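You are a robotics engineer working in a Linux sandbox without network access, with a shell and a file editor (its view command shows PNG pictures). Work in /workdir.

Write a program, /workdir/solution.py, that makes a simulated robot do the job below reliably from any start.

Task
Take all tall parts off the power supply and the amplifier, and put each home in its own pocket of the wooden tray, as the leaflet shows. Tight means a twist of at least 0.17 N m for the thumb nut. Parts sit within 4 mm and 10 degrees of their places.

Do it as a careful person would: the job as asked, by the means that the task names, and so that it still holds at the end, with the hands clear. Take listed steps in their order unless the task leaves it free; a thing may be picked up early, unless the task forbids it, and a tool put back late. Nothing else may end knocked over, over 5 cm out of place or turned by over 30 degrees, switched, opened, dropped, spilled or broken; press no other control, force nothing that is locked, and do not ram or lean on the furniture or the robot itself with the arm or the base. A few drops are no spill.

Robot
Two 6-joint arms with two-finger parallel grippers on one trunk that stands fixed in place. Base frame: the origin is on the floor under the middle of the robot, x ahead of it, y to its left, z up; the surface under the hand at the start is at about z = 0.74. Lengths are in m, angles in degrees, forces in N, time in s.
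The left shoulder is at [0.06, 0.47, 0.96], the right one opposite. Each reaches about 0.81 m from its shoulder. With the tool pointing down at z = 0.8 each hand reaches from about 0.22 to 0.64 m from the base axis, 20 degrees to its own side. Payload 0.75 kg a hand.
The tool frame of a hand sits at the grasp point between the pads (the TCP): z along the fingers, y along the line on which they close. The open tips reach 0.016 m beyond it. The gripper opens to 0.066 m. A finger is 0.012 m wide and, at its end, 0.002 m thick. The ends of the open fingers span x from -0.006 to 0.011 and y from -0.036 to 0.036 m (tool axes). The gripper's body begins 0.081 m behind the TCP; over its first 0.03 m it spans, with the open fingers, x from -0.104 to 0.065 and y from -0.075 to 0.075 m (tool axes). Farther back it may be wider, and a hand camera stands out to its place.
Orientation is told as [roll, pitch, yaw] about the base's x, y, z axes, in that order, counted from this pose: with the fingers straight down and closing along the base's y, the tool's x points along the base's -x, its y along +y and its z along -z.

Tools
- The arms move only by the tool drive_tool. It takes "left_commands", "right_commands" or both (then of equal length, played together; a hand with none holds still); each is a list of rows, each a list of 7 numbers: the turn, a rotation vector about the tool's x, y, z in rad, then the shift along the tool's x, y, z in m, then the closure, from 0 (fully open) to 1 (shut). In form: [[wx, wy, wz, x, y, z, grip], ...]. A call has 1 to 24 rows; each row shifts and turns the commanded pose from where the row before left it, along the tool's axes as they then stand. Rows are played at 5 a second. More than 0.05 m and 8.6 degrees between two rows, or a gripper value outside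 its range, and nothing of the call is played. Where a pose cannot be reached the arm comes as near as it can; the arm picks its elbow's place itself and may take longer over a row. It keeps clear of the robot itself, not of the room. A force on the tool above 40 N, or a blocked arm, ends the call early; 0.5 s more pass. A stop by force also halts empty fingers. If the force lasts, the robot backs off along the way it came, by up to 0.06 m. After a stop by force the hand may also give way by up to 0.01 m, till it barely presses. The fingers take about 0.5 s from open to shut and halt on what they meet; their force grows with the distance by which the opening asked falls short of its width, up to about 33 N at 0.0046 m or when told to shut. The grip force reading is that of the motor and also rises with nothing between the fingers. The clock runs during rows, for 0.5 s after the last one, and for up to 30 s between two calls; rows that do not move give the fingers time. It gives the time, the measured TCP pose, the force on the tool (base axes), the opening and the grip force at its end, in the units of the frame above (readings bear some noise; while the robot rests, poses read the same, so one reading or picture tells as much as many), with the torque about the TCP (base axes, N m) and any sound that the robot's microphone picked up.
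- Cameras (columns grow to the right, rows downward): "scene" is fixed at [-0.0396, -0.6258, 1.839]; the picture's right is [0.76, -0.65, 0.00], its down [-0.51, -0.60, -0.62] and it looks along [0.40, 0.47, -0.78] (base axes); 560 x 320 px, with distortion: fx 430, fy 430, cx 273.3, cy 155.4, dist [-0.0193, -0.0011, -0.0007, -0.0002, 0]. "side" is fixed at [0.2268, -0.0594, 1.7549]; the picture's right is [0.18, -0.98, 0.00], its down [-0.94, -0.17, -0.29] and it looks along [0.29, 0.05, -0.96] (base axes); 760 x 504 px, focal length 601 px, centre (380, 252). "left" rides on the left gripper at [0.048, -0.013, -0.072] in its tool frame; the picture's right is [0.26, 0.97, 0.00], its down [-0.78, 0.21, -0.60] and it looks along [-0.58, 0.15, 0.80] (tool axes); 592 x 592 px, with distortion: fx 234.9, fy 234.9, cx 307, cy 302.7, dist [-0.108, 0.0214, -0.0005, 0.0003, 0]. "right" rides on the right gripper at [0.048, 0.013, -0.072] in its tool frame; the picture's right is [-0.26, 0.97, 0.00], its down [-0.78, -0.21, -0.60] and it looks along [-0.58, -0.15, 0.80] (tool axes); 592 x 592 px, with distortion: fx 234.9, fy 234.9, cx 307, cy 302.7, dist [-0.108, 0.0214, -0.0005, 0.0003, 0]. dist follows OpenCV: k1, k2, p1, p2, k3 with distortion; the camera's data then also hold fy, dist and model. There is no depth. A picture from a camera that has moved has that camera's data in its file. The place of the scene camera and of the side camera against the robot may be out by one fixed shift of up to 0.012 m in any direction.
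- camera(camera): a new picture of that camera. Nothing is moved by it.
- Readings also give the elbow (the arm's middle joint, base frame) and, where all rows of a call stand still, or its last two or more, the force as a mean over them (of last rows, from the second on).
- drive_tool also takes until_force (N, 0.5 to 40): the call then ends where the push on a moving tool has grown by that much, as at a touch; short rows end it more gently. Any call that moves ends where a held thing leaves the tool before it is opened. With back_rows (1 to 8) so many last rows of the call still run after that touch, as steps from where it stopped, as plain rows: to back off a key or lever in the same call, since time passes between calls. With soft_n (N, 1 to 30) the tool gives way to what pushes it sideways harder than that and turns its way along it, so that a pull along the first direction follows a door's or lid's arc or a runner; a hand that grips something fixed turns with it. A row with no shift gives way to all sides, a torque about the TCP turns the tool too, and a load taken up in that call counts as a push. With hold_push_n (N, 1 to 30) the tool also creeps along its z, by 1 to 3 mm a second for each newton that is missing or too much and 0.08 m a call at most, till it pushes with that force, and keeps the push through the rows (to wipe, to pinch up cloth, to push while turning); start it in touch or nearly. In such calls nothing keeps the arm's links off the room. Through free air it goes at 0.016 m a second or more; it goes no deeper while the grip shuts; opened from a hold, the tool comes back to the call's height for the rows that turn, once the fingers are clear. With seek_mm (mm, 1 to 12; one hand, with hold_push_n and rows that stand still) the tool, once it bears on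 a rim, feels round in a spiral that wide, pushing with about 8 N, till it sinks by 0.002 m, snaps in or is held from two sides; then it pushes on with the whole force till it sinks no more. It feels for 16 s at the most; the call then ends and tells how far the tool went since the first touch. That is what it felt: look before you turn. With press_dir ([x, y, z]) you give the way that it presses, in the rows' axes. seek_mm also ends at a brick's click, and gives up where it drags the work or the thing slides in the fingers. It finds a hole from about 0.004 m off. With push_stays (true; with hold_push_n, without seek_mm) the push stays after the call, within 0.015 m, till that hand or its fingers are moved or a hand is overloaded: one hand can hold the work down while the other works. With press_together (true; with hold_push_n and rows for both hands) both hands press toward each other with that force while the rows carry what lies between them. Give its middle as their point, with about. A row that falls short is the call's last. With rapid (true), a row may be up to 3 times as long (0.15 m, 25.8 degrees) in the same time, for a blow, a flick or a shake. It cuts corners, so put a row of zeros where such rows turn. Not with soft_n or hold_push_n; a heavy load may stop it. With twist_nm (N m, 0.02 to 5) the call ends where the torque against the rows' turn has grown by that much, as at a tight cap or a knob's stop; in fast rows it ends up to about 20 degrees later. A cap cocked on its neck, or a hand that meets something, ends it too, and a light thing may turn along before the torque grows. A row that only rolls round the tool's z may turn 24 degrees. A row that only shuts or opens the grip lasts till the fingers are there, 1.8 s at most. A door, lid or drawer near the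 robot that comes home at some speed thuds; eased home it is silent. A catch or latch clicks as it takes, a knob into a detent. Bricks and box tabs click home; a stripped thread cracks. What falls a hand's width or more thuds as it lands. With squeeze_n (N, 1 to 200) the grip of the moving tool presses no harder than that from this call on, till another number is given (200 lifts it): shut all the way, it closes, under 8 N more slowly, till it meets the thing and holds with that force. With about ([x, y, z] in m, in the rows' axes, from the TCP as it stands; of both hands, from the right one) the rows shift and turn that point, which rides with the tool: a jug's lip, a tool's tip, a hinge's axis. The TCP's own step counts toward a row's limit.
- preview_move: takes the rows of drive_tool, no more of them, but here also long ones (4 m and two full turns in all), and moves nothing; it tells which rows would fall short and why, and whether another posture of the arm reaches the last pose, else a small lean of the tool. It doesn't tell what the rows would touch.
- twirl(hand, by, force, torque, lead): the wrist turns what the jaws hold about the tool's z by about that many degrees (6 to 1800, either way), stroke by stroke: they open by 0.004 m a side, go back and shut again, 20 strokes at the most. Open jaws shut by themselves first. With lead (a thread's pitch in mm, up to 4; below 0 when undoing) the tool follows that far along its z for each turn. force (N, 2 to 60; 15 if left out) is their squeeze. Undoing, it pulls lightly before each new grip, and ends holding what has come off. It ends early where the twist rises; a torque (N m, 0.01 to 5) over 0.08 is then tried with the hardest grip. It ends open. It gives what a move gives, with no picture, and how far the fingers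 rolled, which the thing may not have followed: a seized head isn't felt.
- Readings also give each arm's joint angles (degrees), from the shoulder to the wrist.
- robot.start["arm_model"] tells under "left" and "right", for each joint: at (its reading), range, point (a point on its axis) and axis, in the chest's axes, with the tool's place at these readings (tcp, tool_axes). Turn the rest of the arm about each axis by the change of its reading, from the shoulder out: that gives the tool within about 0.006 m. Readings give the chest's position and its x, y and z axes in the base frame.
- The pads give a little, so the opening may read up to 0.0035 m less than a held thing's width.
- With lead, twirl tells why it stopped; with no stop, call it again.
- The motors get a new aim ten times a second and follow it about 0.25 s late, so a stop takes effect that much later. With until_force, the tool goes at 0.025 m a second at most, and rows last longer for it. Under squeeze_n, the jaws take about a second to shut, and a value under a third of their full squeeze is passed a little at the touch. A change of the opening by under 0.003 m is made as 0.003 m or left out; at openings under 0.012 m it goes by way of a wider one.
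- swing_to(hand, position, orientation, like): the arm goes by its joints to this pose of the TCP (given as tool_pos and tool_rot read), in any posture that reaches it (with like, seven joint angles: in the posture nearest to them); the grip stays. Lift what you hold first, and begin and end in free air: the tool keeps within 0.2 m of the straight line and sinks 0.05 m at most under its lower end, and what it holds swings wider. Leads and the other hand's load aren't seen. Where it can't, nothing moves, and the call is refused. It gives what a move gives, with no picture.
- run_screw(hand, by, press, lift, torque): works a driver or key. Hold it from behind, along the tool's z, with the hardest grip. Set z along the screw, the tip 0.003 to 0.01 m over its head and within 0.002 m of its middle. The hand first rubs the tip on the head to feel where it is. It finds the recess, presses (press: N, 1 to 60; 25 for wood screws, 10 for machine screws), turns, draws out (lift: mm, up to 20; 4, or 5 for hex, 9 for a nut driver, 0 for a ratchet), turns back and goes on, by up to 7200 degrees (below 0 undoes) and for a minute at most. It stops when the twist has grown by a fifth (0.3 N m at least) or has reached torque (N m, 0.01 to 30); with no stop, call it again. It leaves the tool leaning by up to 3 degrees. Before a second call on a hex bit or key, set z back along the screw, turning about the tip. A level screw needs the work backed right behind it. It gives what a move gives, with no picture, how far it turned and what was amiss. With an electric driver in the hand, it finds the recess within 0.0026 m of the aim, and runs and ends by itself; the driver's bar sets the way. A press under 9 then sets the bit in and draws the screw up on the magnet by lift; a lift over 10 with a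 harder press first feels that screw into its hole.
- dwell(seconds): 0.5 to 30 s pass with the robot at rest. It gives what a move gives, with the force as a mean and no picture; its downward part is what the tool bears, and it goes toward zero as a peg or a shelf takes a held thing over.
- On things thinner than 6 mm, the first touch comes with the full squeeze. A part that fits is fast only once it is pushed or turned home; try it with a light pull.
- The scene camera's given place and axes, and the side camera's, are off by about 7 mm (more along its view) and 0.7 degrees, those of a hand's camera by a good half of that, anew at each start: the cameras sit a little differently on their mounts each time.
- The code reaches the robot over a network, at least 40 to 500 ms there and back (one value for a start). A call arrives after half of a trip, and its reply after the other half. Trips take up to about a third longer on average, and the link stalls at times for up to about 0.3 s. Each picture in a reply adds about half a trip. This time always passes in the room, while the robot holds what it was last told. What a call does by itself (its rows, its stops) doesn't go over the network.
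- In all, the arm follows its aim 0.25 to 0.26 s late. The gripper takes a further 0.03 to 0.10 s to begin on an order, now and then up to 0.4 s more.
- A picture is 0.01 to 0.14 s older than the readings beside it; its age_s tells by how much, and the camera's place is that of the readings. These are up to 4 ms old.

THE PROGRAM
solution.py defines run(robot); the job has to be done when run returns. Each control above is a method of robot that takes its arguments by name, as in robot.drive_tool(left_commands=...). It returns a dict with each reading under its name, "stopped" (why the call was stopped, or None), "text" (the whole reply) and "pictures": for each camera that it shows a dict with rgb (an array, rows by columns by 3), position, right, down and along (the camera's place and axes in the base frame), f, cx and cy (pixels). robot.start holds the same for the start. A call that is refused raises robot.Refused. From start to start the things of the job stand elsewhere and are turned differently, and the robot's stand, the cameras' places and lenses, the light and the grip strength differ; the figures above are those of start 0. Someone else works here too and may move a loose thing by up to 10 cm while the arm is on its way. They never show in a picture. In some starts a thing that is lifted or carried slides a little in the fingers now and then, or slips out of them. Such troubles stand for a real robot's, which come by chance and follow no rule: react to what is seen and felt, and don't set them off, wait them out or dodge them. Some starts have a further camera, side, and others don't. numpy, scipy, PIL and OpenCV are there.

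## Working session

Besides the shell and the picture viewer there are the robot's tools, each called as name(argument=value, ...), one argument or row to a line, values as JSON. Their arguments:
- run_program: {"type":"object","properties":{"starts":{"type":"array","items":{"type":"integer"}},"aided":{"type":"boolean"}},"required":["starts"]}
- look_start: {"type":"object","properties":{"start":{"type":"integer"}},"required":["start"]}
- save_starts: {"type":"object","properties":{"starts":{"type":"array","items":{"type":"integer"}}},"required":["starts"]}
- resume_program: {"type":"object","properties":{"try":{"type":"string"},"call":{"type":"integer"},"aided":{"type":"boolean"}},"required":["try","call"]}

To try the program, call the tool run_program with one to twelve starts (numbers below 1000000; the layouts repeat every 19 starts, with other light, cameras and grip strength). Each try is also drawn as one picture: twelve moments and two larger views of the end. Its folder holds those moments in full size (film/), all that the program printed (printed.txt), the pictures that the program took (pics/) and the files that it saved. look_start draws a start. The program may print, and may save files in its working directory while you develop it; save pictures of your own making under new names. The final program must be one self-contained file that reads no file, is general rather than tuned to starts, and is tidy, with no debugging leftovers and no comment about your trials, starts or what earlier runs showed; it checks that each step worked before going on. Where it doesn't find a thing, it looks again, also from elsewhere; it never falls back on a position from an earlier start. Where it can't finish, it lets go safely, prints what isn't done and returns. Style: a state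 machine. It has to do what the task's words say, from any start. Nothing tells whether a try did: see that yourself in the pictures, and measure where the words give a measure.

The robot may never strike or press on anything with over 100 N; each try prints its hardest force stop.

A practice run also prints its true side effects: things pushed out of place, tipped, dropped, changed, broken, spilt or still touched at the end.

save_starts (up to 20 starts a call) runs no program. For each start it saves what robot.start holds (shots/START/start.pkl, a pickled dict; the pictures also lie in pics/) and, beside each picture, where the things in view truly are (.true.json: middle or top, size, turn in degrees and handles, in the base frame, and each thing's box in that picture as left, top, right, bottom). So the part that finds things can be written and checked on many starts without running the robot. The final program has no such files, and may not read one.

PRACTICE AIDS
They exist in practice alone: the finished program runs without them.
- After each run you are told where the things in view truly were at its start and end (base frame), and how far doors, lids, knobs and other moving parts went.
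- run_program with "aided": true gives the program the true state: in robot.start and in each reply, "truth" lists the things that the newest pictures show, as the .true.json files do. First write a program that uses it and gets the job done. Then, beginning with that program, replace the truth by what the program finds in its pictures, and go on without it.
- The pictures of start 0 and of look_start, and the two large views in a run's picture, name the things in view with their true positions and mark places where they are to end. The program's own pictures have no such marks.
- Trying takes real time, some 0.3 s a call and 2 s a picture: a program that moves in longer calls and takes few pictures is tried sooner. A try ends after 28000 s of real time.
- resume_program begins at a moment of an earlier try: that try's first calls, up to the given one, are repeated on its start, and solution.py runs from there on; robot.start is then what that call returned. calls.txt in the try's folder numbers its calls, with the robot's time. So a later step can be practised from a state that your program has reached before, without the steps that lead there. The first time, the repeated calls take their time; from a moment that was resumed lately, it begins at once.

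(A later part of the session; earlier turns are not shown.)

```bash
cd /workdir; cat src/c_vision.py src/d_arm.py
```

```text
# ---------------------------------------------------------------- fitting shapes to pictures

class View:
    """A picture with its lens; 'pose' is the camera's place in the world."""

    def __init__(self, picture):
        self.rgb = picture["rgb"]
        self.focal = np.array([picture["f"], picture.get("fy", picture["f"])])
        self.centre = np.array([picture["cx"], picture["cy"]])
        self.dist = np.asarray(picture.get("dist", np.zeros(5)), float)
        axes = np.array([picture["right"], picture["down"], picture["along"]]).T
        self.pose = pose(Rotation.from_matrix(axes).as_matrix(), picture["position"])
        self.size = np.array(self.rgb.shape[1::-1])
        self.image = self.rgb.astype(np.float32)
        self.fingers = []
        self._slopes = {}

    def pixels(self, points):
        """Pixels of points that are given in the camera's frame."""
        depth = np.maximum(points[..., 2], 1e-3)
        x, y = np.clip(points[..., 0] / depth, -3, 3), np.clip(points[..., 1] / depth, -3, 3)
        k1, k2, p1, p2 = self.dist[:4]
        r2 = x * x + y * y
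        k = 1 + r2 * (k1 + k2 * r2)
        return np.stack([x * k + 2 * p1 * x * y + p2 * (r2 + 2 * x * x),
                         y * k + 2 * p2 * x * y + p1 * (r2 + 2 * y * y)], -1) * self.focal + self.centre

    def project(self, points):
        return self.pixels(apply(inv(self.pose), points))

    def inside(self, pixels, border=4):
        return ((pixels > border) & (pixels < self.size - 1 - border)).all(-1)

    def sample(self, pixels):
        pixels = pixels.astype(np.float32)
        return cv2.remap(self.image, pixels[..., 0], pixels[..., 1], cv2.INTER_LINEAR,
                         borderMode=cv2.BORDER_REPLICATE)

    def slopes(self, blur):
        """Gradients of the log colours, as [row, column, channel, x or y]."""
        if blur not in self._slopes:
            soft = cv2.GaussianBlur(np.log(self.image + DARK), (0, 0), blur)
            self._slopes[blur] = np.stack([cv2.Sobel(soft, -1, 1, 0), cv2.Sobel(soft, -1, 0, 1)], -1) * blur / 3.2
        return self._slopes[blur]

    def shows(self, points, bodies):
        """Which points are in the picture and hidden neither by the fingers nor by these bodies."""
        in_camera = apply(inv(self.pose), points)
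        shown = (in_camera[:, 2] > 0.02) & self.inside(self.pixels(in_camera))
        for body, place, margin in self.fingers + bodies:
            back = inv(place)
            shown[shown] = ~body.hides(apply(back, self.pose[:3, 3]), apply(back, points[shown]), margin)
        return shown

    def visible(self, shape, T, bodies):
        edges = shape.edges(apply(inv(T), self.pose[:3, 3]))
        return edges[self.shows(apply(T, edges.at), bodies)]

    def covered(self, bodies):
        """The pixels that show the fingers or these bodies."""
        cells = np.stack(np.meshgrid(*(np.arange(1.5, n, 4) for n in self.size)), -1)
        plain = cv2.undistortPoints(((cells - self.centre) / self.focal).reshape(-1, 1, 2), np.eye(3), self.dist)
        rays, mask = np.c_[plain[:, 0], np.ones(len(plain))], np.zeros(len(plain), bool)
        for body, place, margin in self.fingers + bodies:
            M = inv(place) @ self.pose
            mask |= body.hides(M[:3, 3], apply(M, rays), margin + MM)
        return mask.reshape(cells.shape[:2]).repeat(4, 0).repeat(4, 1)

    def traces(self, edges, T):
        """Pixels of the edges at pose T, and their normals in the picture."""
        M = inv(self.pose) @ T
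        at = self.pixels(apply(M, edges.at))
        along = unit(self.pixels(apply(M, edges.at + edges.along * 1e-4)) - at)
        normal = np.c_[-along[:, 1], along[:, 0]]
        outward = self.pixels(apply(M, edges.at + edges.out * 1e-4)) - at
        return at, normal * np.where((outward * normal).sum(1) < 0, -1, 1)[:, None]

    def rates(self, edges, T, normal):
        """Pixels that each edge moves along its normal per twist of the shape in its own frame."""
        M = inv(self.pose) @ T
        points = apply(M, edges.at)
        at = self.pixels(points)
        slope = np.stack([((self.pixels(points + d * 1e-5) - at) * normal).sum(1) for d in np.eye(3)], 1) / 1e-5
        slope = slope @ M[:3, :3]
        return np.c_[slope, np.cross(edges.at, slope)]

    def nearest_edges(self, at, normal, sense, reach):
        """Offset along each normal to the likeliest edge, and that edge's contrast."""
        s = np.arange(-reach - 1.5, reach + 1.6, 0.5)
        line = at[:, None] + normal[:, None] * s[None, :, None]
        along = np.c_[normal[:, 1], -normal[:, 0]][:, None]
        colours = sum(self.sample(line + along * k) for k in (-1.2, 0, 1.2)) / 3
        change = colours[:, 2:] - colours[:, :-2]
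        strength = np.where(sense[:, None] == 0, np.sqrt((change ** 2).mean(2)), change.mean(2) * sense[:, None])
        contrast = strength / (colours[:, 1:-1].mean(2) + DARK)
        before, here, after = strength[:, :-2], strength[:, 1:-1], strength[:, 2:]
        contrast, s = contrast[:, 1:-1], s[2:-2]
        merit = np.where((here >= before) & (here > after) & (contrast > FAINT),
                         contrast / (contrast + 0.1 + 1e-3 * (contrast < 0)) * np.exp(-(s / reach) ** 2), 0)
        row, best = np.arange(len(at)), merit.argmax(1)
        a, b, c = before[row, best], here[row, best], after[row, best]
        offset = s[best] + 0.25 * np.clip((a - c) / np.minimum(a - 2 * b + c, -1e-6), -1, 1)
        return offset, np.where(merit[row, best] > 0, contrast[row, best], 0)


DARK = 12.0
FAINT = 0.02
EDGE_NOISE = 0.9


@dataclass
class Fit:
    pose: np.ndarray
    support: float
    count: int
    information: np.ndarray


def spread_of(shift, turn, about=np.eye(4)):
    """Columns: how far a pose may be out along and round the axes of 'about', as twists in its own frame."""
    return adjoint(about) @ np.diag(np.r_[np.broadcast_to(shift, 3) * MM, np.broadcast_to(turn, 3) * DEG])


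def refine(sights, shape, guess, spread, start=None, reaches=(4, 3, 2, 2)):
    """Draws a shape onto the edges of the (view, hiding bodies) pairs in sights."""
    z = np.zeros(spread.shape[1]) if start is None else start.copy()
    information, support, count = np.zeros((6, 6)), 0.0, 0
    for reach in reaches:
        T = guess @ step_of(spread @ z)
        found = []
        for view, bodies in sights:
            edges = view.visible(shape, T, bodies)
            if len(edges):
                at, normal = view.traces(edges, T)
                found.append((view.rates(edges, T, normal), *view.nearest_edges(at, normal, edges.sense, reach)))
        if not found:
            break
        rates, offset, contrast = (np.concatenate(x) for x in zip(*found))
        J, trust, move = rates @ spread, contrast / (contrast + 0.04), np.zeros(len(z))
        for width in (0.6, 0.4, 0.3, 0.25):
            weight = trust / (1 + ((offset - J @ move) / (reach * width)) ** 2) ** 2 / EDGE_NOISE ** 2
            move = np.linalg.solve(J.T @ (J * weight[:, None]) + np.eye(len(z)), J.T @ (weight * offset) - z)
        z += move
        information = rates.T @ (rates * weight[:, None])
        support, count = np.mean(trust * np.exp(-((offset - J @ move) / 0.8) ** 2)), len(offset)
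    return Fit(guess @ step_of(spread @ z), float(support), count, information)


def edge_scores(view, edges, normal, poses, blur, blind=None):
    """For each of many poses and each edge: how well it lies on the picture's gradients, and if it is in sight."""
    M = (inv(view.pose) @ poses).astype(np.float32)
    at = view.pixels(edges.at.astype(np.float32) @ M[:, :3, :3].transpose(0, 2, 1) + M[:, None, :3, 3])
    cell = np.clip(at + 0.5, 0, view.size - 1).astype(np.int32)
    slopes = view.slopes(blur)[cell[..., 1], cell[..., 0]]
    across = slopes[..., 0] * normal[..., 0, None] + slopes[..., 1] * normal[..., 1, None]
    strength = np.where(edges.sense == 0, np.sqrt((across ** 2).mean(-1)), across.mean(-1) * edges.sense)
    total = np.sqrt((slopes ** 2).sum(-1).mean(-1))
    in_sight = view.inside(at) if blind is None else view.inside(at) & ~blind[cell[..., 1], cell[..., 0]]
    return strength * np.abs(strength) / (total * (total + 0.12) + 1e-9) * in_sight, in_sight


def best_fit(sights, shape, guess, spread, tries=4):
    """The best fit within about three spreads of the guess."""
    view, edges = max(((view, view.visible(shape, guess, bodies)) for view, bodies in sights), key=lambda e: len(e[1]))
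    if len(edges) < 12:
        return Fit(guess, 0.0, 0, np.zeros((6, 6)))
    edges = edges[::math.ceil(len(edges) / 130)]
    _, normal = view.traces(edges, guess)
    _, sizes, ways = np.linalg.svd(view.rates(edges, guess, normal) @ spread / math.sqrt(len(edges)), False)
    pitch = 1.5
    while np.prod(2 * np.floor(2.8 * sizes / pitch) + 1) > 20000:
        pitch *= 1.15
    grid = np.stack(np.meshgrid(*(np.arange(-n, n + 1) * pitch / max(size, 1e-9)
                                  for size, n in zip(sizes, np.floor(2.8 * sizes / pitch)))), -1)
    grid = grid.reshape(-1, len(sizes))
    grid = grid[np.linalg.norm(grid, axis=1) < 3.2]
    twists = grid @ ways @ spread.T
    steps = np.tile(np.eye(4), (len(grid), 1, 1))
    steps[:, :3, :3], steps[:, :3, 3] = Rotation.from_rotvec(twists[:, 3:]).as_matrix(), twists[:, :3]
    blur = max(1.0, round(pitch * 1.5) / 2)
    scores = np.concatenate([edge_scores(view, edges, normal, guess @ steps[i:i + 1000], blur)[0].mean(1)
                             for i in range(0, len(grid), 1000)])
    scores -= 0.002 * (grid ** 2).sum(1)
    reaches = [r for r in (14, 9, 6, 4) if r < 2.7 * pitch] + [3, 2, 2]
    fits = []
    while len(fits) < tries and scores.max() > -1:
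        best = grid[scores.argmax()]
        scores[np.linalg.norm((grid - best) * sizes, axis=1) < 1.8 * pitch] = -2
        fits.append(refine(sights, shape, guess, spread, best @ ways, reaches))
    return max(fits, key=lambda fit: fit.support * min(1, fit.count / (0.8 * max(f.count for f in fits) + 1)))


def sweep(sights, kind, groups, pitch, count):
    """The likeliest poses of a part; the poses of each group lie near each other and are turned alike."""
    blinds = [view.covered(bodies) for view, bodies in sights]
    found = []
    for poses in groups:
        T, total, seen = poses.mean(0), np.zeros(len(poses)), np.full(len(poses), 60.0)
        for (view, _), blind in zip(sights, blinds):
            if view.inside(view.project(T[:3, 3]), -30):
                edges = kind.shape.edges(apply(inv(T), view.pose[:3, 3]))
                edges = edges[::math.ceil(len(edges) / 90)]
                blur = max(1.0, round(1.2 * view.focal[0] * pitch / gap_between(T, view.pose)[0]) / 2)
                scores, in_sight = edge_scores(view, edges, view.traces(edges, T)[1], poses, blur, blind)
                total, seen = total + scores.sum(1), seen + in_sight.sum(1)
        found.append(((total / seen).max(), poses[(total / seen).argmax()]))
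    best = []
    for _, T in sorted(found, key=lambda entry: -entry[0]):
        if len(best) < count and all(np.greater(kind.apart(T, other), (3 * pitch, 25 * DEG)).any() for other in best):
            best.append(T)
    return best


def paint_score(sights, kind, T):
    """Above zero as far as the part's colours are seen where this pose puts them, below zero as far as not."""
    points, colours = kind.paint
    points, own, score = apply(T, points), [(body, T, -0.3 * MM) for body in kind.shape.bodies], 0.0
    for view, bodies in sights:
        shown = view.shows(points, bodies + own)
        if shown.sum() >= 8 and unit(view.pose[:3, 3] - points.mean(0)) @ T[:3, 2] > 0.3:
            seen, painted = (np.concatenate(opponent_colours(image)[1:]) for image in
                             (view.sample(view.project(points[None, shown])), colours[None, shown]))
            painted -= painted.mean(1, keepdims=True)
            score += np.sum((seen - 0.2 * painted) * painted)
    return score


def right_way_round(sights, kind, T):
    """Of the poses that have the same outline, the one that the part's colours speak for; else this one."""
    if kind.reversible and T[2, 2] < 0:
        return kind.turned(T, rot_of(T[:3, 1] * math.pi))
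    if not kind.paint:
        return T
    others = [kind.turned(T, rot_of(axis * math.pi)) for axis in T[:3, :3].T]
    scores = [paint_score(sights, kind, T) + 0.1] + [paint_score(sights, kind, other) for other in others]
    return ([T] + others)[np.argmax(scores)]


def overhead(view, middle, size, pitch):
    """The level plane through middle as seen from above: x to the right, y downward."""
    xs, ys = ((np.arange(round(extent / pitch)) + 0.5) * pitch - extent / 2 for extent in size)
    points = np.stack(np.broadcast_arrays(xs[None, :], ys[:, None], 0.0), -1) + middle
    return view.sample(view.project(points)), points


def ground_colours(view, bodies, points):
    """The smoothed log colours at a grid of points, and which of the points are well in sight."""
    pixels = view.project(points)
    cell = np.clip(pixels, 0, view.size - 1).astype(np.int32)
    steep = unit(view.pose[:3, 3] - points)[..., 2] > 0.55
    shown = view.inside(pixels) & steep & ~view.covered(bodies)[cell[..., 1], cell[..., 0]]
    return cv2.GaussianBlur(np.log(view.sample(pixels) + DARK), (0, 0), 0.9), shown


def surroundings(colours, shown):
    """The mean of the colours that are shown round each point of a grid."""
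    weight = np.dstack([shown] * 3).astype(np.float32)
    return cv2.blur(colours * weight, (61, 61)) / (cv2.blur(weight, (61, 61)) + 1e-6)


def differences(a, b, shown):
    """From 0 to 1, how far two grids of log colours differ by more than a slight shift or another exposure."""
    b, near = b - np.median((b - a)[shown], 0).astype(np.float32), np.ones((3, 3))
    outside = np.max([np.maximum(x - cv2.dilate(y, near), cv2.erode(y, near) - x) for x, y in ((a, b), (b, a))], (0, 3))
    return np.clip(outside / 0.12 - 0.25, 0, 1) * shown


def plan_drawing(name, yaw, pitch):
    """A rough coloured plan of the tray or a board, lying on the bench, with a weight for each cell."""
    width, depth = TRAY_SIZE[:2] if name == "tray" else BOARD_SIZE
    if name == "tray":
        patches = [((0, 0, width, depth), (190, 145, 95)), ((-138, -69, 160, 18), (190, 75, 40)),
                   ((2, -69, 112, 18), (55, 85, 120)), ((140, -69, 156, 18), (200, 200, 195))]
        patches += [(pocket, (60, 56, 52)) for pocket in ALL_POCKETS]
    else:
        patches = [((0, 0, width, depth), (140, 135, 125)),
                   ((0, 0, width - 11, depth - 11), (135, 95, 40) if name == "supply" else (30, 105, 50))]
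        patches += [(chip, (50, 48, 48)) for chip in CHIPS[name]]
    outline = (0, 0, width + 30, depth + 30)
    half = np.ceil(np.abs(rot_z(yaw)[:2, :2]) @ outline[2:] * MM / 2 / pitch).astype(int)
    xs, ys = (np.arange(-n, n + 1) * pitch / MM for n in half)
    local = np.stack(np.broadcast_arrays(xs[None, :], ys[:, None]), -1) @ rot_z(yaw)[:2, :2]

    def covered(patch):
        return np.clip(0.5 + (np.array(patch[2:]) / 2 - np.abs(local - patch[:2])) * MM / pitch, 0, 1).prod(-1)

    drawing = np.full(local.shape[:2] + (3,), 112.0)
    for patch, colour in patches:
        drawing += (np.array(colour) - drawing) * covered(patch)[..., None]
    return drawing.astype(np.float32), covered(outline).astype(np.float32)


def opponent_colours(image):
    """Lightness and two hue channels that a colour cast only shifts."""
    r, g, b = np.log(image + DARK).transpose(2, 0, 1)
    return [(r + g + b) / 6, r - g, (r + g) / 2 - b]


def match_plan(view, name, middle, size, yaws, pitch=4 * MM):
    """Where on the bench the plan of the tray or a board fits a view best: (score, pose)."""
    image, points = overhead(view, np.array([*middle, LANDMARK_Z[name]]), size, pitch)
    channels, best = opponent_colours(image), (-1.0, None)
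    for yaw in yaws:
        drawing, weight = plan_drawing(name, yaw, pitch)
        weight /= weight.sum()
        product = variance = norm = 0
        for seen, drawn in zip(channels, opponent_colours(drawing)):
            drawn = drawn - (drawn * weight).sum()
            product = product + cv2.filter2D(seen, -1, drawn * weight)
            variance = variance + cv2.filter2D(seen ** 2, -1, weight) - cv2.filter2D(seen, -1, weight) ** 2
            norm += (drawn ** 2 * weight).sum()
        score = product / np.sqrt(norm * (np.maximum(variance, 0) + 0.2 * norm))
        cell = np.unravel_index(score.argmax(), score.shape)
        if score[cell] > best[0]:
            best = float(score[cell]), pose(rot_z(yaw), points[cell])
    return best


# ---------------------------------------------------------------- calibration

class Calibration:
    """A Kalman filter over the arms' errors and the places of tray and boards.

    Of each arm it holds the joints' offsets, their give under the arm's weight, the
    shoulder's pose and the camera's pose on the hand; of each landmark x, y and yaw.
    """
    ARM_SPREAD = np.r_[np.array([1.3, 1, 1, 3, 2.5, 3.5]) * DEG, np.array([0.03, 0.15, 0.2, 0.2]) * DEG,
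                       [3 * MM] * 3, [0.3 * DEG] * 2, [4.5 * MM] * 3, [0.55 * DEG] * 3]
    USUAL_GIVE = np.array([0, -0.1, -0.4, -0.1]) * DEG
    SLACK = np.diag(np.r_[[0.3 * MM] * 3, [0.1 * DEG] * 3] ** 2)

    def __init__(self, shoulders):
        self.shoulders = shoulders
        n = len(self.ARM_SPREAD)
        self.slots = {hand: np.arange(n) + n * i for i, hand in enumerate(HANDS)}
        self.slots.update({name: np.arange(3) + 2 * n + 3 * i for i, name in enumerate(LANDMARKS)})
        self.forget()

    def forget(self):
        self.P = np.diag(np.r_[self.ARM_SPREAD, self.ARM_SPREAD, np.ones(3 * len(LANDMARKS))] ** 2)
        self.x = np.zeros(len(self.P))
        self.prior, self.history = (self.x.copy(), self.P.copy()), []

    def set_landmark(self, name, T, shift, turn):
        """Forgets what was known of a landmark's place."""
        slot = self.slots[name]
        for x, P in ((self.x, self.P), self.prior):
            x[slot] = T[0, 3], T[1, 3], yaw_of(T)
            P[slot, :] = P[:, slot] = 0
            P[slot, slot] = shift ** 2, shift ** 2, turn ** 2

    def loosen(self, name, shift, turn):
        """Allows for a landmark having been nudged."""
        slot = self.slots[name]
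        self.P[slot, slot] += shift ** 2, shift ** 2, turn ** 2

    def landmark(self, name, x=None):
        u, v, yaw = (self.x if x is None else x)[self.slots[name]]
        return flat_pose(u, v, LANDMARK_Z[name], yaw)

    def shoulder(self, hand, x=None):
        own = (self.x if x is None else x)[self.slots[hand]]
        return pose(rot_x(own[13]) @ rot_y(own[14]), self.shoulders[hand] + own[10:13])

    def joint_errors(self, hand, q, x=None):
        own = (self.x if x is None else x)[self.slots[hand]]
        return own[:6] + np.r_[0, own[6:10] + self.USUAL_GIVE, 0] * gravity_torques(q)

    def tool(self, hand, q, x=None):
        """The tool's true pose at these joint readings."""
        return self.shoulder(hand, x) @ forward(q + self.joint_errors(hand, q, x))

    def joints(self, hand, T):
        """The joint readings at which the tool truly stands at T."""
        q = backward(inv(self.shoulder(hand)) @ T)
        return q - self.joint_errors(hand, q - self.x[self.slots[hand][:6]])

    def mount(self, hand, x=None):
        return camera_mount(hand) @ step_of((self.x if x is None else x)[self.slots[hand][15:]])

    def sighting(self, hand, q, name, x):
        """The pose of a landmark, or of the fingers, in the camera's frame."""
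        if name == "fingers":
            return inv(self.mount(hand, x))
        return inv(self.tool(hand, q, x) @ self.mount(hand, x)) @ self.landmark(name, x)

    def linearised(self, hand, q, name, x):
        """The sighting, and its rates as twists of the camera."""
        seen = self.sighting(hand, q, name, x)
        rates = np.zeros((6, len(x)))
        for i in np.r_[self.slots[hand], self.slots.get(name, [])].astype(int):
            nudged = x.copy()
            nudged[i] += 1e-6
            D = self.sighting(hand, q, name, nudged) @ inv(seen)
            rates[:, i] = np.r_[D[:3, 3], D[2, 1], D[0, 2], D[1, 0]] / 1e-6
        return seen, rates

    def expect(self, hand, q, name):
        """The expected sighting, and its spread in the landmark's own frame."""
        seen, rates = self.linearised(hand, q, name, self.x)
        carry = adjoint(inv(seen))
        return seen, carry @ np.linalg.cholesky(rates @ self.P @ rates.T + self.SLACK)

    def learn(self, hand, q, name, seen, information):
        carry = adjoint(seen)
        noise = carry @ np.linalg.inv(information + np.eye(6) * 25) @ carry.T
        entry = hand, q, name, seen, noise + self.SLACK * (0.1 if name == "fingers" else 1)
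        self.history.append(entry)
        self.update(entry, self.x.copy())

    def update(self, entry, about):
        hand, q, name, seen, noise = entry
        expected, H = self.linearised(hand, q, name, about)
        gain = self.P @ H.T @ np.linalg.inv(H @ self.P @ H.T + noise)
        self.x = self.x + gain @ (twist_of(seen @ inv(expected)) - H @ (self.x - about))
        keep = np.eye(len(self.x)) - gain @ H
        self.P = keep @ self.P @ keep.T + gain @ noise @ gain.T

    def reconsider(self):
        """Goes over the sightings so far again, linearised about the present estimate."""
        about = self.x.copy()
        self.x, self.P = self.prior[0].copy(), self.prior[1].copy()
        for entry in self.history:
            self.update(entry, about)


# ---------------------------------------------------------------- driving an arm

FIRM_GRIP = 30


class Trouble(Exception):
    """A step didn't work."""


def usual_lag(q, way):
    """How far each joint rests from its command after moving this way, for its friction."""
    load = gravity_torques(q)[1]
    forth = (-0.15, 0.3 + 0.12 * (load - 8.3), -0.05, -0.2, -0.2, -0.2)
    back = (0.17, 2.3 + 0.27 * (load - 7), 0.8, 0.15, 0.2, 0.2)
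    return np.where(way > 0, forth, back) * DEG


def subdivided(a, b, shift, turn):
    """Joint angles from a to b, in steps that move the tool no farther than this."""
    marks = [forward(a + (b - a) * share) for share in np.linspace(0, 1, 7)]
    n = max(1, math.ceil(6 * max(max(np.divide(gap_between(A, B), (shift, turn))) for A, B in zip(marks, marks[1:]))))
    return [a + (b - a) * (k + 1) / n for k in range(n)]


@dataclass
class Hold:
    """What a hand holds: the kind of part, the tool's pose on it and the fingers' opening."""
    kind: Kind
    grasp: np.ndarray
    gap: float


class Arm:
    """Drives one arm to true poses, making up for its joints' offsets and friction."""
    AT_REST = np.array([0.02, 0.02, 0.04, 0.12, 0.12, 0.2]) * DEG
    LEARNING = np.array([0.3, 0.6, 0.4, 0.1, 0.1, 0.1])

    def __init__(self, robot, hand, calibration):
        self.robot, self.hand, self.calibration = robot, hand, calibration
        self.shoulder = pose(None, calibration.shoulders[hand])
        self.closure, self.command, self.known, self.hold = 0.0, None, False, None
        self.way, self.bias = np.ones(6), {1: np.zeros(6), -1: np.zeros(6)}
        self.take(robot.start)
        camera = View(robot.start["pictures"][hand]).pose
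        self.given_mount = inv(self.shoulder @ forward(self.q)) @ camera

    def take(self, reply):
        turn = Rotation.from_euler("xyz", reply[self.hand + "_tool_rot"], degrees=True).as_matrix()
        self.q = backward(inv(self.shoulder) @ pose(turn @ FINGERS_DOWN, reply[self.hand + "_tool_pos"]))
        self.gap = reply[self.hand + "_finger_gap"]

    @property
    def tool(self):
        return self.calibration.tool(self.hand, self.q)

    @property
    def holding(self):
        return self.hold is not None and self.gap > 3 * MM

    def points(self, gap=None):
        """Points on the hand and on what it holds."""
        fingers = both_fingers(self.gap if gap is None else gap)
        load = [apply(inv(self.hold.grasp), self.hold.kind.cloud)] if self.hold else []
        return np.concatenate([fingers, BODY_POINTS] + load)

    def joints(self, T):
        return self.calibration.joints(self.hand, T)

    def picture(self):
        view = View(self.robot.camera(camera=self.hand)["pictures"][self.hand])
        self.q = view.q = backward(inv(self.shoulder) @ view.pose @ inv(self.given_mount))
        view.hand, view.gap = self.hand, self.gap
        self.place_view(view)
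        return view

    def place_view(self, view):
        view.tool = self.calibration.tool(self.hand, view.q)
        view.pose = view.tool @ self.calibration.mount(self.hand)
        view.fingers = [(body, view.tool @ pose(None, (0, s * view.gap / 2, 0)), 1.5 * MM)
                        for s in (1, -1) for body in FINGER_BODIES[s]]

    def lag(self, q):
        return usual_lag(q, self.way) + np.where(self.way > 0, self.bias[1], self.bias[-1])

    def neutral(self):
        """The command under which the arm is least apt to creep from where it stands."""
        return self.q - sum(usual_lag(self.q, np.full(6, way)) + self.bias[way] for way in (1, -1)) / 2

    def regain_command(self):
        """Gives the arm a known command again, about where it stands; for free air only."""
        command = self.neutral()
        T, s = self.shoulder @ forward(command), -SIDE[self.hand]
        like = np.array([s * command[0], command[1], 0, command[2], s * command[3], command[4], s * command[5]])
        angles = Rotation.from_matrix(T[:3, :3] @ FINGERS_DOWN).as_euler("xyz", degrees=True)
        self.command, self.known = command, True
        self.take(self.robot.swing_to(hand=self.hand, position=T[:3, 3].tolist(), orientation=angles.tolist(),
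                                      like=(like / DEG).tolist()))

    def play(self, commands, **options):
        """Plays one row for each set of commanded joint angles."""
        rows, before = [], self.command
        for command in commands:
            for q in subdivided(before, command, 0.048, 8.3 * DEG):
                twist = twist_of(inv(forward(before)) @ forward(q))
                rows.append([*twist[3:].tolist(), *twist[:3].tolist(), self.closure])
                before = q
        for part in np.array_split(rows, math.ceil(len(rows) / 24)):
            reply = self.robot.drive_tool(**{self.hand + "_commands": part.tolist()}, **options)
            self.take(reply)
            if reply["stopped"]:
                self.command, self.known = self.q, False
                raise Trouble(reply["stopped"])
        self.command = before
        if self.hold and not self.holding:
            raise Trouble(f"the {self.hold.kind.name} left the {self.hand} hand")

    def follow(self, path, free=True):
        """Follows joint angles, commanding each joint as far ahead as its friction holds it back.
        In free air the lag that is left is learnt."""
        commands, command, reached, moved = [], self.command, self.q, np.zeros(6, bool)
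        for q in path:
            moving = np.abs(q - reached) > self.AT_REST
            self.way = np.where(moving, np.sign(q - reached), self.way)
            if not commands:
                commands.append(np.where(moving, reached - self.lag(reached), command))
            command = np.where(moving, q - self.lag(q), command)
            reached, moved = np.where(moving, q, reached), moved | moving
            commands.append(command)
        self.play(commands + [command] * 2)
        if free:
            surprise = np.clip(self.q - self.command - self.lag(self.q), -0.6 * DEG, 0.6 * DEG)
            for way in (1, -1):
                self.bias[way] += surprise * self.LEARNING * (moved & (self.way == way))

    def line(self, start, goal, step):
        n = max(1, math.ceil(max(np.divide(gap_between(start, goal), (step, 6 * DEG)))))
        return [self.joints(between(start, goal, (k + 1) / n)) for k in range(n)]

    def move(self, goal, step=0.012, free=True):
        self.follow(self.line(self.tool, goal, step), free)

    def miss(self, goal, point):
        """Where a point that rides with the tool is, less where it should be."""
        return apply(self.tool, point) - apply(goal, point)

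    def settle(self, goal, point, across, height, tries):
        """Aims again till the point is this near to where it should be."""
        for _ in range(tries):
            miss = self.miss(goal, point)
            if np.linalg.norm(miss[:2]) < across and abs(miss[2]) < height:
                return
            self.move(goal)

    def open(self, gap):
        self.closure, self.hold = float(np.clip(1 - gap / FULL_GAP, 0, 1)), None
        self.play([self.neutral()])

    def shut(self):
        self.closure = 1.0
        self.play([self.neutral()] * 2, squeeze_n=FIRM_GRIP)
```

```bash
cd /workdir; cat src/e_bench.py src/f_plan.py
```

```text
# ---------------------------------------------------------------- the bench and what lies on it

@dataclass
class Place:
    """A pose against a landmark."""
    base: str
    local: np.ndarray


@dataclass
class Overview:
    """The bench as both parked hands saw it, and the poses of the parts that stood on it then."""
    views: list
    poses: dict


@dataclass(eq=False)
class Part:
    """Its state is 'mounted', 'loose', 'held', 'lost' or 'home'.  before is an overview from before it last moved."""
    kind: Kind
    place: Place
    state: str
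    pocket: tuple = None
    tries: int = 0
    before: Overview = None

    def lose(self):
        self.state, self.pocket = "lost", None


# The table, in millimetres: how far its front edge lies before the boards' middles, its depth and its width.
TABLE_FRONT, TABLE_DEPTH, TABLE_WIDTH = 165, 650, 1200


class Bench:
    def __init__(self, calibration):
        self.calibration = calibration
        self.parts = [Part(KINDS[name], Place(board, pose(None, np.array(at) * MM)), "mounted")
                      for board, seats in SEATS.items() for name, *at in seats]
        self.parts.append(Part(KINDS["cover"], Place("supply", np.eye(4)), "lost"))
        self.leaflet = None

    def pose_at(self, place):
        return self.calibration.landmark(place.base) @ place.local

    def pose_of(self, part):
        return self.pose_at(part.place)

    def place(self, kind, T):
        """A pose, tied to the tray if it lies on that, else to the nearer board."""
        middle = apply(T, kind.middle)
        on_tray = np.abs(apply(inv(self.calibration.landmark("tray")), middle)[:2]) < np.array(TRAY_SIZE[:2]) * MM / 2
        base = "tray" if on_tray.all() else BOARD_OF["left" if middle[1] > 0 else "right"]
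        return Place(base, inv(self.calibration.landmark(base)) @ T)

    def put(self, part, T, state, pocket=None):
        part.place, part.state, part.pocket = self.place(part.kind, T), state, pocket

    def poses(self):
        return {part: self.pose_of(part) for part in self.parts if part.state in ("mounted", "loose", "home")}

    def bodies(self, but=None):
        """Everything that stands on the bench, as (body, pose, margin)."""
        return ([(body, T, MM) for part, T in self.poses().items() if part is not but for body in part.kind.shape.bodies]
                + [(body, self.calibration.landmark("supply"), -0.5 * MM) for body in STUDS])

    def is_free(self, part):
        return part.state != "mounted" or not any(
            other.kind.name == HELD_BY.get(part.kind.name) and other.state == "mounted" for other in self.parts)

    def free_pockets(self, part):
        return [pocket for pocket in POCKETS[part.kind.name]
                if all(other is part or other.pocket != pocket for other in self.parts)]

    def home(self, pocket):
        return self.calibration.landmark("tray") @ pose(None, (pocket[0] * MM, pocket[1] * MM, -POCKET_DEPTH))

    def pocket_at(self, part, T):
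        """The free pocket that the part sits in at this pose, if any."""
        for pocket in self.free_pockets(part):
            home = self.home(pocket)
            distance, angle = part.kind.apart(T, home)
            if distance < 3.6 * MM and angle < 9.5 * DEG and tilt_of(T) < 6 * DEG and T[2, 3] < home[2, 3] + 2.8 * MM:
                return pocket
        return None

    def seats(self, kind):
        return [self.calibration.landmark(board) @ pose(None, np.array(at) * MM)
                for board, seats in SEATS.items() for name, *at in seats if name == kind.name]

    def on_stud(self, part, T):
        return part.kind.name == "nut" and any(part.kind.apart(T, raised(seat, rise * MM))[0] < 3.5 * MM
                                               for seat in self.seats(part.kind) for rise in (0, 3, 6))

    def table(self):
        """The middle of the table's front edge; the boards are screwed down at a set distance from it."""
        left, right = (self.calibration.landmark(BOARD_OF[hand])[:3, 3] for hand in HANDS)
        middle = flat_pose(*(left + right)[:2] / 2, TABLE_Z, math.atan2(right[0] - left[0], left[1] - right[1]))
        return middle @ pose(None, (-TABLE_FRONT * MM, 0, 0))


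class Relief:
    """The bench as a map of heights with a cell for each square millimetre."""
    CORNER, CELLS = np.array([0.15, -0.75]), (850, 1500)

    def __init__(self, bench, but=None, bare=False):
        self.heights = np.full(self.CELLS, TABLE_Z - 0.05, np.float32)
        self.widened = {0: self.heights}
        landmark = bench.calibration.landmark
        self.lay(bench.table(), (TABLE_DEPTH / 2, 0, TABLE_DEPTH, TABLE_WIDTH), 0)
        for board in SEATS:
            self.lay(landmark(board), (0, 0, 24, 248), -1)
            self.lay(landmark(board), (0, 0, *BOARD_SIZE), 1)
        self.lay(landmark("tray"), (0, 0, *TRAY_SIZE[:2]), 0)
        for pocket in ALL_POCKETS:
            self.lay(landmark("tray"), pocket, -POCKET_DEPTH / MM)
        things = [] if bare else [apply(T, body.corners) for body, T, _ in bench.bodies(but)]
        if bench.leaflet is not None and not bare:
            _, _, (depth, half, height), _ = LEAFLET_CORNERS
            things += [apply(bench.leaflet, box_corners((x, depth + 20), (-half - 6, half + 6),
                                                        [min(1.05, (x + 22) / depth) * height]))
                       for x in np.arange(-8, depth, 8)]
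        for corners in sorted(things, key=lambda corners: corners[:, 2].max()):
            self.paint(corners)

    def lay(self, T, patch, height):
        x, y, width, depth = patch
        self.paint(apply(T, box_corners((x - width / 2, x + width / 2), (y - depth / 2, y + depth / 2), [height])))

    def paint(self, corners):
        outline = cv2.convexHull(((corners[:, :2] - self.CORNER) / MM)[:, ::-1].round().astype(np.int32))
        cv2.fillConvexPoly(self.heights, outline, float(corners[:, 2].max()))

    def cells(self, points):
        cell = np.clip((points[..., :2] - self.CORNER) / MM + 0.5, 0, np.array(self.CELLS) - 1).astype(np.int32)
        return cell[..., 0], cell[..., 1]

    def under(self, points, margin=0):
        """The greatest height within margin (in millimetres) of each point; for a margin below zero, the least."""
        if margin not in self.widened:
            disc = cv2.getStructuringElement(cv2.MORPH_ELLIPSE, (2 * abs(margin) + 1,) * 2)
            self.widened[margin] = (cv2.dilate if margin > 0 else cv2.erode)(self.heights, disc)
        return self.widened[margin][self.cells(points)]

    def room(self, poses, points, margin):
        """For each pose, how high the lowest of the points stands above the map."""
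        world = points @ poses[:, :3, :3].transpose(0, 2, 1) + poses[:, None, :3, 3]
        return (world[..., 2] - self.under(world, margin)).min(1)

    def resting_poses(self, kind, attitudes, tiles, step, leaning):
        """Groups of poses in which a part comes to rest over the tiles' points: level, or else leaning on something."""
        angles = np.arange(1, 5) * min(step, 12 * DEG)
        tilts = [np.eye(3)] + [rot_of(axis * angle) for angle in angles for axis in radials(8) @ rot_z(math.pi / 8)]
        cloud = np.r_[kind.corners, kind.cloud[::math.ceil(len(kind.cloud) / 50)]] - kind.middle
        for attitude, points in itertools.product(attitudes, tiles):
            turns = rot_z(yaw_of(attitude)) @ np.array(tilts) @ rot_z(-yaw_of(attitude)) @ attitude[:3, :3]
            spread = (cloud @ turns.transpose(0, 2, 1))[:, None].astype(np.float32)
            middles = (self.under(points[:, None].astype(np.float32) + spread, -2) - spread[..., 2]).max(2)
            middles[0] -= 0.5 * MM
            lowest = middles.argmin(0)
            for k in np.unique(lowest[lowest > 0] if leaning else lowest[lowest == 0]):
                chosen = (lowest == k) & (middles[k] > TABLE_Z)
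                poses = np.tile(pose(turns[k], -turns[k] @ kind.middle), (chosen.sum(), 1, 1))
                poses[:, :3, 3] += np.c_[points[chosen, :2], middles[k, chosen]]
                if len(poses):
                    yield poses

    def level_spots(self, patch=30):
        """The roomiest point of each patch of bare table or tray top, and the room round it."""
        level = (np.abs(self.heights - TABLE_Z) < 1e-4) | (np.abs(self.heights - TRAY_Z) < 1e-4)
        level &= cv2.morphologyEx(self.heights, cv2.MORPH_GRADIENT, np.ones((3, 3))) < 1e-4
        room = cv2.distanceTransform(level.astype(np.uint8), cv2.DIST_L2, 5) * MM
        spots = []
        for i, j in itertools.product(*(range(0, n, patch) for n in self.CELLS)):
            part = room[i:i + patch, j:j + patch]
            cell = tuple(np.add(np.unravel_index(part.argmax(), part.shape), (i, j)))
            if room[cell] > 8 * MM:
                spots.append((np.r_[self.CORNER + np.array(cell) * MM, self.heights[cell]], room[cell]))
        return spots


# ---------------------------------------------------------------- planning

BITE = 3 * MM
PINCH = FINGER_TIP - UP * BITE
PLAY = 4 * MM
RELAY_COST = 2.5


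@dataclass
class Stance:
    """A pose near the part's own that the closing fingers may take it for, given against its own;
    how much wider they open for that, and what it costs."""
    offset: np.ndarray
    wider: float
    cost: float


@dataclass
class Leg:
    """One carry: the tool's pose on the part, and the part's place at the end."""
    cost: float
    hand: str
    stance: Stance
    grasp: np.ndarray
    width: float
    goal: Place
    pocket: tuple


@dataclass
class Grasps:
    """poses[i, j] is the tool in the part's frame; those of one i differ by the part's symmetry."""
    poses: np.ndarray
    widths: np.ndarray
    costs: np.ndarray


@functools.cache
def grasps_of(kind):
    poses, widths, costs = [], [], []
    for rank, (heading, width, height) in enumerate(kind.grips):
        for flip, lean in itertools.product((0, 180) if kind.symmetry == 1 else (0,), range(-170, 181, 10)):
            R = tool_rotation((heading + flip) * DEG, lean * DEG)
            poses.append(kind.turns @ pose(R, UP * height * MM - R @ PINCH))
            widths.append(width * MM)
            costs.append(0.5 * rank)
    return Grasps(np.array(poses), np.array(widths), np.array(costs))


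def fall_into_pocket(grasp):
    """How far above a pocket's floor a part hangs when the fingertips meet the tray."""
    return max(0.0, POCKET_DEPTH - apply(grasp, both_fingers(0.02))[:, 2].min())


def posture_costs(shoulder, poses):
    """How awkward each tool pose is for an arm; infinite where it can't be taken and left upward."""
    R = poses[:, :3, :3]
    wrist = poses[:, :3, 3] - R[:, :, 2] * HAND_LENGTH - shoulder
    reach = np.maximum(np.linalg.norm(wrist, axis=1), np.linalg.norm(wrist + UP * 0.05, axis=1))
    lean = np.arccos(np.clip(-R[:, 2, 2], -1, 1))
    costs = np.full(len(poses), np.inf)
    possible = np.flatnonzero((reach < 0.597) & (reach > 0.25) & (lean < 56 * DEG))
    q = backward(pose(None, -shoulder) @ poses[possible]).T
    within = (np.abs(q[3]) < 100 * DEG) & (q[4] > 22 * DEG) & (q[4] < 118 * DEG) & (np.abs(q[5]) < 160 * DEG)
    cost = ((lean[possible] / (32 * DEG)) ** 2 + (np.maximum(reach[possible] - 0.572, 0) / 0.018) ** 2
            + 0.5 * (q[5] / math.pi) ** 2 + 0.6 * (q[3] / (90 * DEG)) ** 2 + 3 * np.maximum(q[4] - 105 * DEG, 0))
    costs[possible] = np.where(within, cost, np.inf)
    return costs


def crowding_costs(relief, poses, width):
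    """How near the hand comes to other things in each pose; infinite where it would touch."""
    fingers, costs = both_fingers(min(FULL_GAP, width + 2 * PLAY)), np.zeros(len(poses))
    for points, margin, height, cost in ((BODY_POINTS, 4, 3, np.inf), (fingers, 2, -0.3, np.inf),
                                         (fingers, 4, -0.3, 0.8), (fingers, 8, -0.3, 0.2),
                                         (BODY_POINTS, 8, 7, 0.8), (BODY_POINTS, 16, 12, 0.3)):
        clear = np.flatnonzero(np.isfinite(costs))
        costs[clear] += np.where(relief.room(poses[clear], points, margin) < height * MM, cost, 0)
    return costs


class Planner:
    """Finds a part's next carry: home if one grasp serves at both ends, else to a put-down
    from where the other hand or another grasp takes it on."""

    def __init__(self, bench, part):
        self.bench, self.part, self.kind = bench, part, part.kind
        self.relief = Relief(bench, but=part)
        self.start = bench.pose_of(part)
        self.grasps = grasps_of(self.kind)
        self.pockets = bench.free_pockets(part)
        self.homes = np.array([bench.home(pocket) for pocket in self.pockets])

    def costs(self, places, grasps, longest_fall=None, wider=0):
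        """Costs as [hand, place, sort of grasp, symmetric turn]; with longest_fall, the places are pockets."""
        if len(places) > 100:
            return np.concatenate([self.costs(places[k:k + 100], grasps) for k in range(0, len(places), 100)], 1)
        poses, own = places[:, None, None] @ grasps.poses, grasps.costs / 2
        if longest_fall:
            falls = np.array([fall_into_pocket(turned[0]) for turned in grasps.poses])
            poses[..., 2, 3] += falls[:, None]
            own = own + np.where(falls < longest_fall, (falls / (3 * MM)) ** 2, np.inf)
        costs = np.array([posture_costs(self.bench.calibration.shoulders[hand], poses.reshape(-1, 4, 4))
                          for hand in HANDS]).reshape(2, *poses.shape[:3])
        for width in np.unique(grasps.widths):
            which = np.isfinite(costs).any(0) & (grasps.widths == width)[:, None]
            costs[:, which] += crowding_costs(self.relief, poses[which], width + wider)
        return costs + own[:, None]

    def stances(self):
        """A loose part may be gripped higher up, and as if it lay level or a little turned."""
        if self.part.state == "mounted":
            return [Stance(np.eye(4), 0, 0)]
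        level = self.kind.levelled(self.start)
        poses = [self.start] + [self.kind.turned(level, rot_z(skew * DEG)) for skew in (0, 10, -10, 20, -20)]
        stances = []
        for T, rise in itertools.product(poses, (0, 2, 4)):
            angle = gap_between(T, self.start)[1]
            stances.append(Stance(inv(self.start) @ raised(T, rise * MM), 0.025 * angle,
                                  (angle / (9 * DEG)) ** 2 + (rise / 2) ** 2))
        return stances

    def put_downs(self, thorough):
        """Resting poses on free, level places, and how risky each is.  Unless the search is thorough,
        they are upright and where both hands reach."""
        attitudes = self.kind.attitudes((30 if thorough else 15) * DEG, self.kind.sides()[:None if thorough else 1])
        attitudes = attitudes[attitudes[:, 2, 2] > -0.5]
        shoulders, table = np.array(list(self.bench.calibration.shoulders.values())), inv(self.bench.table())
        places, risks = [], []
        for spot, room in self.relief.level_spots(45 if thorough else 30):
            reaches = np.linalg.norm((shoulders - spot)[:, :2], axis=1)
            if reaches.max() < 0.7 or (thorough and reaches.min() < 0.66 and room > 0.035):
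                there = pose(None, spot) @ attitudes
                points = self.kind.cloud @ there[:, :3, :3].transpose(0, 2, 1) + there[:, None, :3, 3]
                level = ((self.relief.under(points, 4) < spot[2] + 1e-4)
                         & (self.relief.under(points) > spot[2] - 1e-4)).all(1)
                edge = apply(table, points)[..., 0].min(1)
                rolls = (there[:, 2, 2] < 0.5) & (not self.kind.symmetry)
                risk = (np.maximum(1 - edge / 0.015, 0) + (0.5 + 4 * rolls) * np.exp(-edge / 0.04)
                        + (0.2 + rolls) * (spot[2] > TABLE_Z + MM) + 1.0 * (there[:, 2, 2] < 0.5)
                        + 0.4 * (self.relief.under(points, 8) > spot[2] + MM).any(1))
                places += list(there[level & (edge > 3 * MM)])
                risks += list(risk[level & (edge > 3 * MM)])
        return np.array(places).reshape(-1, 4, 4), np.array(risks)

    def relays(self, thorough):
        """The put-downs, and the cost of getting home from each."""
        places, risks = self.put_downs(thorough)
        each = self.costs(places, self.grasps).min(3)
        holding = direct = self.costs(self.homes, self.grasps, 3.8 * MM).min((1, 3))
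        for _ in range(4):
            onward = (each + holding[:, None]).min((0, 2)) + risks + RELAY_COST
            holding = np.minimum(direct, (each + onward[:, None]).min(1, initial=np.inf))
        return places[np.isfinite(onward)], onward[np.isfinite(onward)]

    def cheapest(self, grasps, stances, pick, places, there, onward, pockets=None):
        """pick holds the costs of taking the part, as [hand, stance, sort of grasp, symmetric turn]."""
        total = pick.min((1, 3))[:, None] + there.min(3) + onward[:, None]
        h, k, i = np.unravel_index(total.argmin(), total.shape)
        s, j = np.unravel_index(pick[h, :, i].argmin(), pick[h, :, i].shape)
        goal = places[k] @ grasps.poses[i, there[h, k, i].argmin()] @ inv(grasps.poses[i, j])
        return Leg(total[h, k, i], HANDS[h], stances[s], grasps.poses[i, j], grasps.widths[i],
                   self.bench.place(self.kind, goal), pockets and pockets[k])

    def plan(self, arm=None, width=None, home=True):
        """The best leg; with an arm, the best one for the way in which that holds the part."""
        if arm:
            grasps = Grasps(self.kind.turns[None] @ arm.hold.grasp, np.array([width]), np.zeros(1))
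            stances, pick = [Stance(np.eye(4), 0, 0)], np.full((2, 1, *grasps.poses.shape[:2]), np.inf)
            pick[HANDS.index(arm.hand), 0, 0, 0] = 0
        else:
            grasps, stances = self.grasps, self.stances()
            pick = np.concatenate([self.costs((self.start @ stance.offset)[None], grasps, wider=stance.wider)
                                   + stance.cost for stance in stances], 1)
            if self.kind.name == "nut" and self.part.state == "mounted":
                pick[:, :, (grasps.poses[:, 0, 2, 2] > -0.999) | (grasps.costs > 0)] = np.inf
        at_home = self.costs(self.homes, grasps, (6.5 if arm else 3.8) * MM)
        leg = self.cheapest(grasps, stances, pick, self.homes, at_home, np.array([0 if home else np.inf]), self.pockets)
        for thorough, enough in ((False, RELAY_COST + 1), (True, 8 * RELAY_COST)):
            if leg.cost > pick.min() + enough:
                places, onward = self.relays(thorough)
                if len(places):
                    relay = self.cheapest(grasps, stances, pick, places, self.costs(places, grasps), onward)
                    leg = min(leg, relay, key=lambda option: option.cost)
        return leg
```

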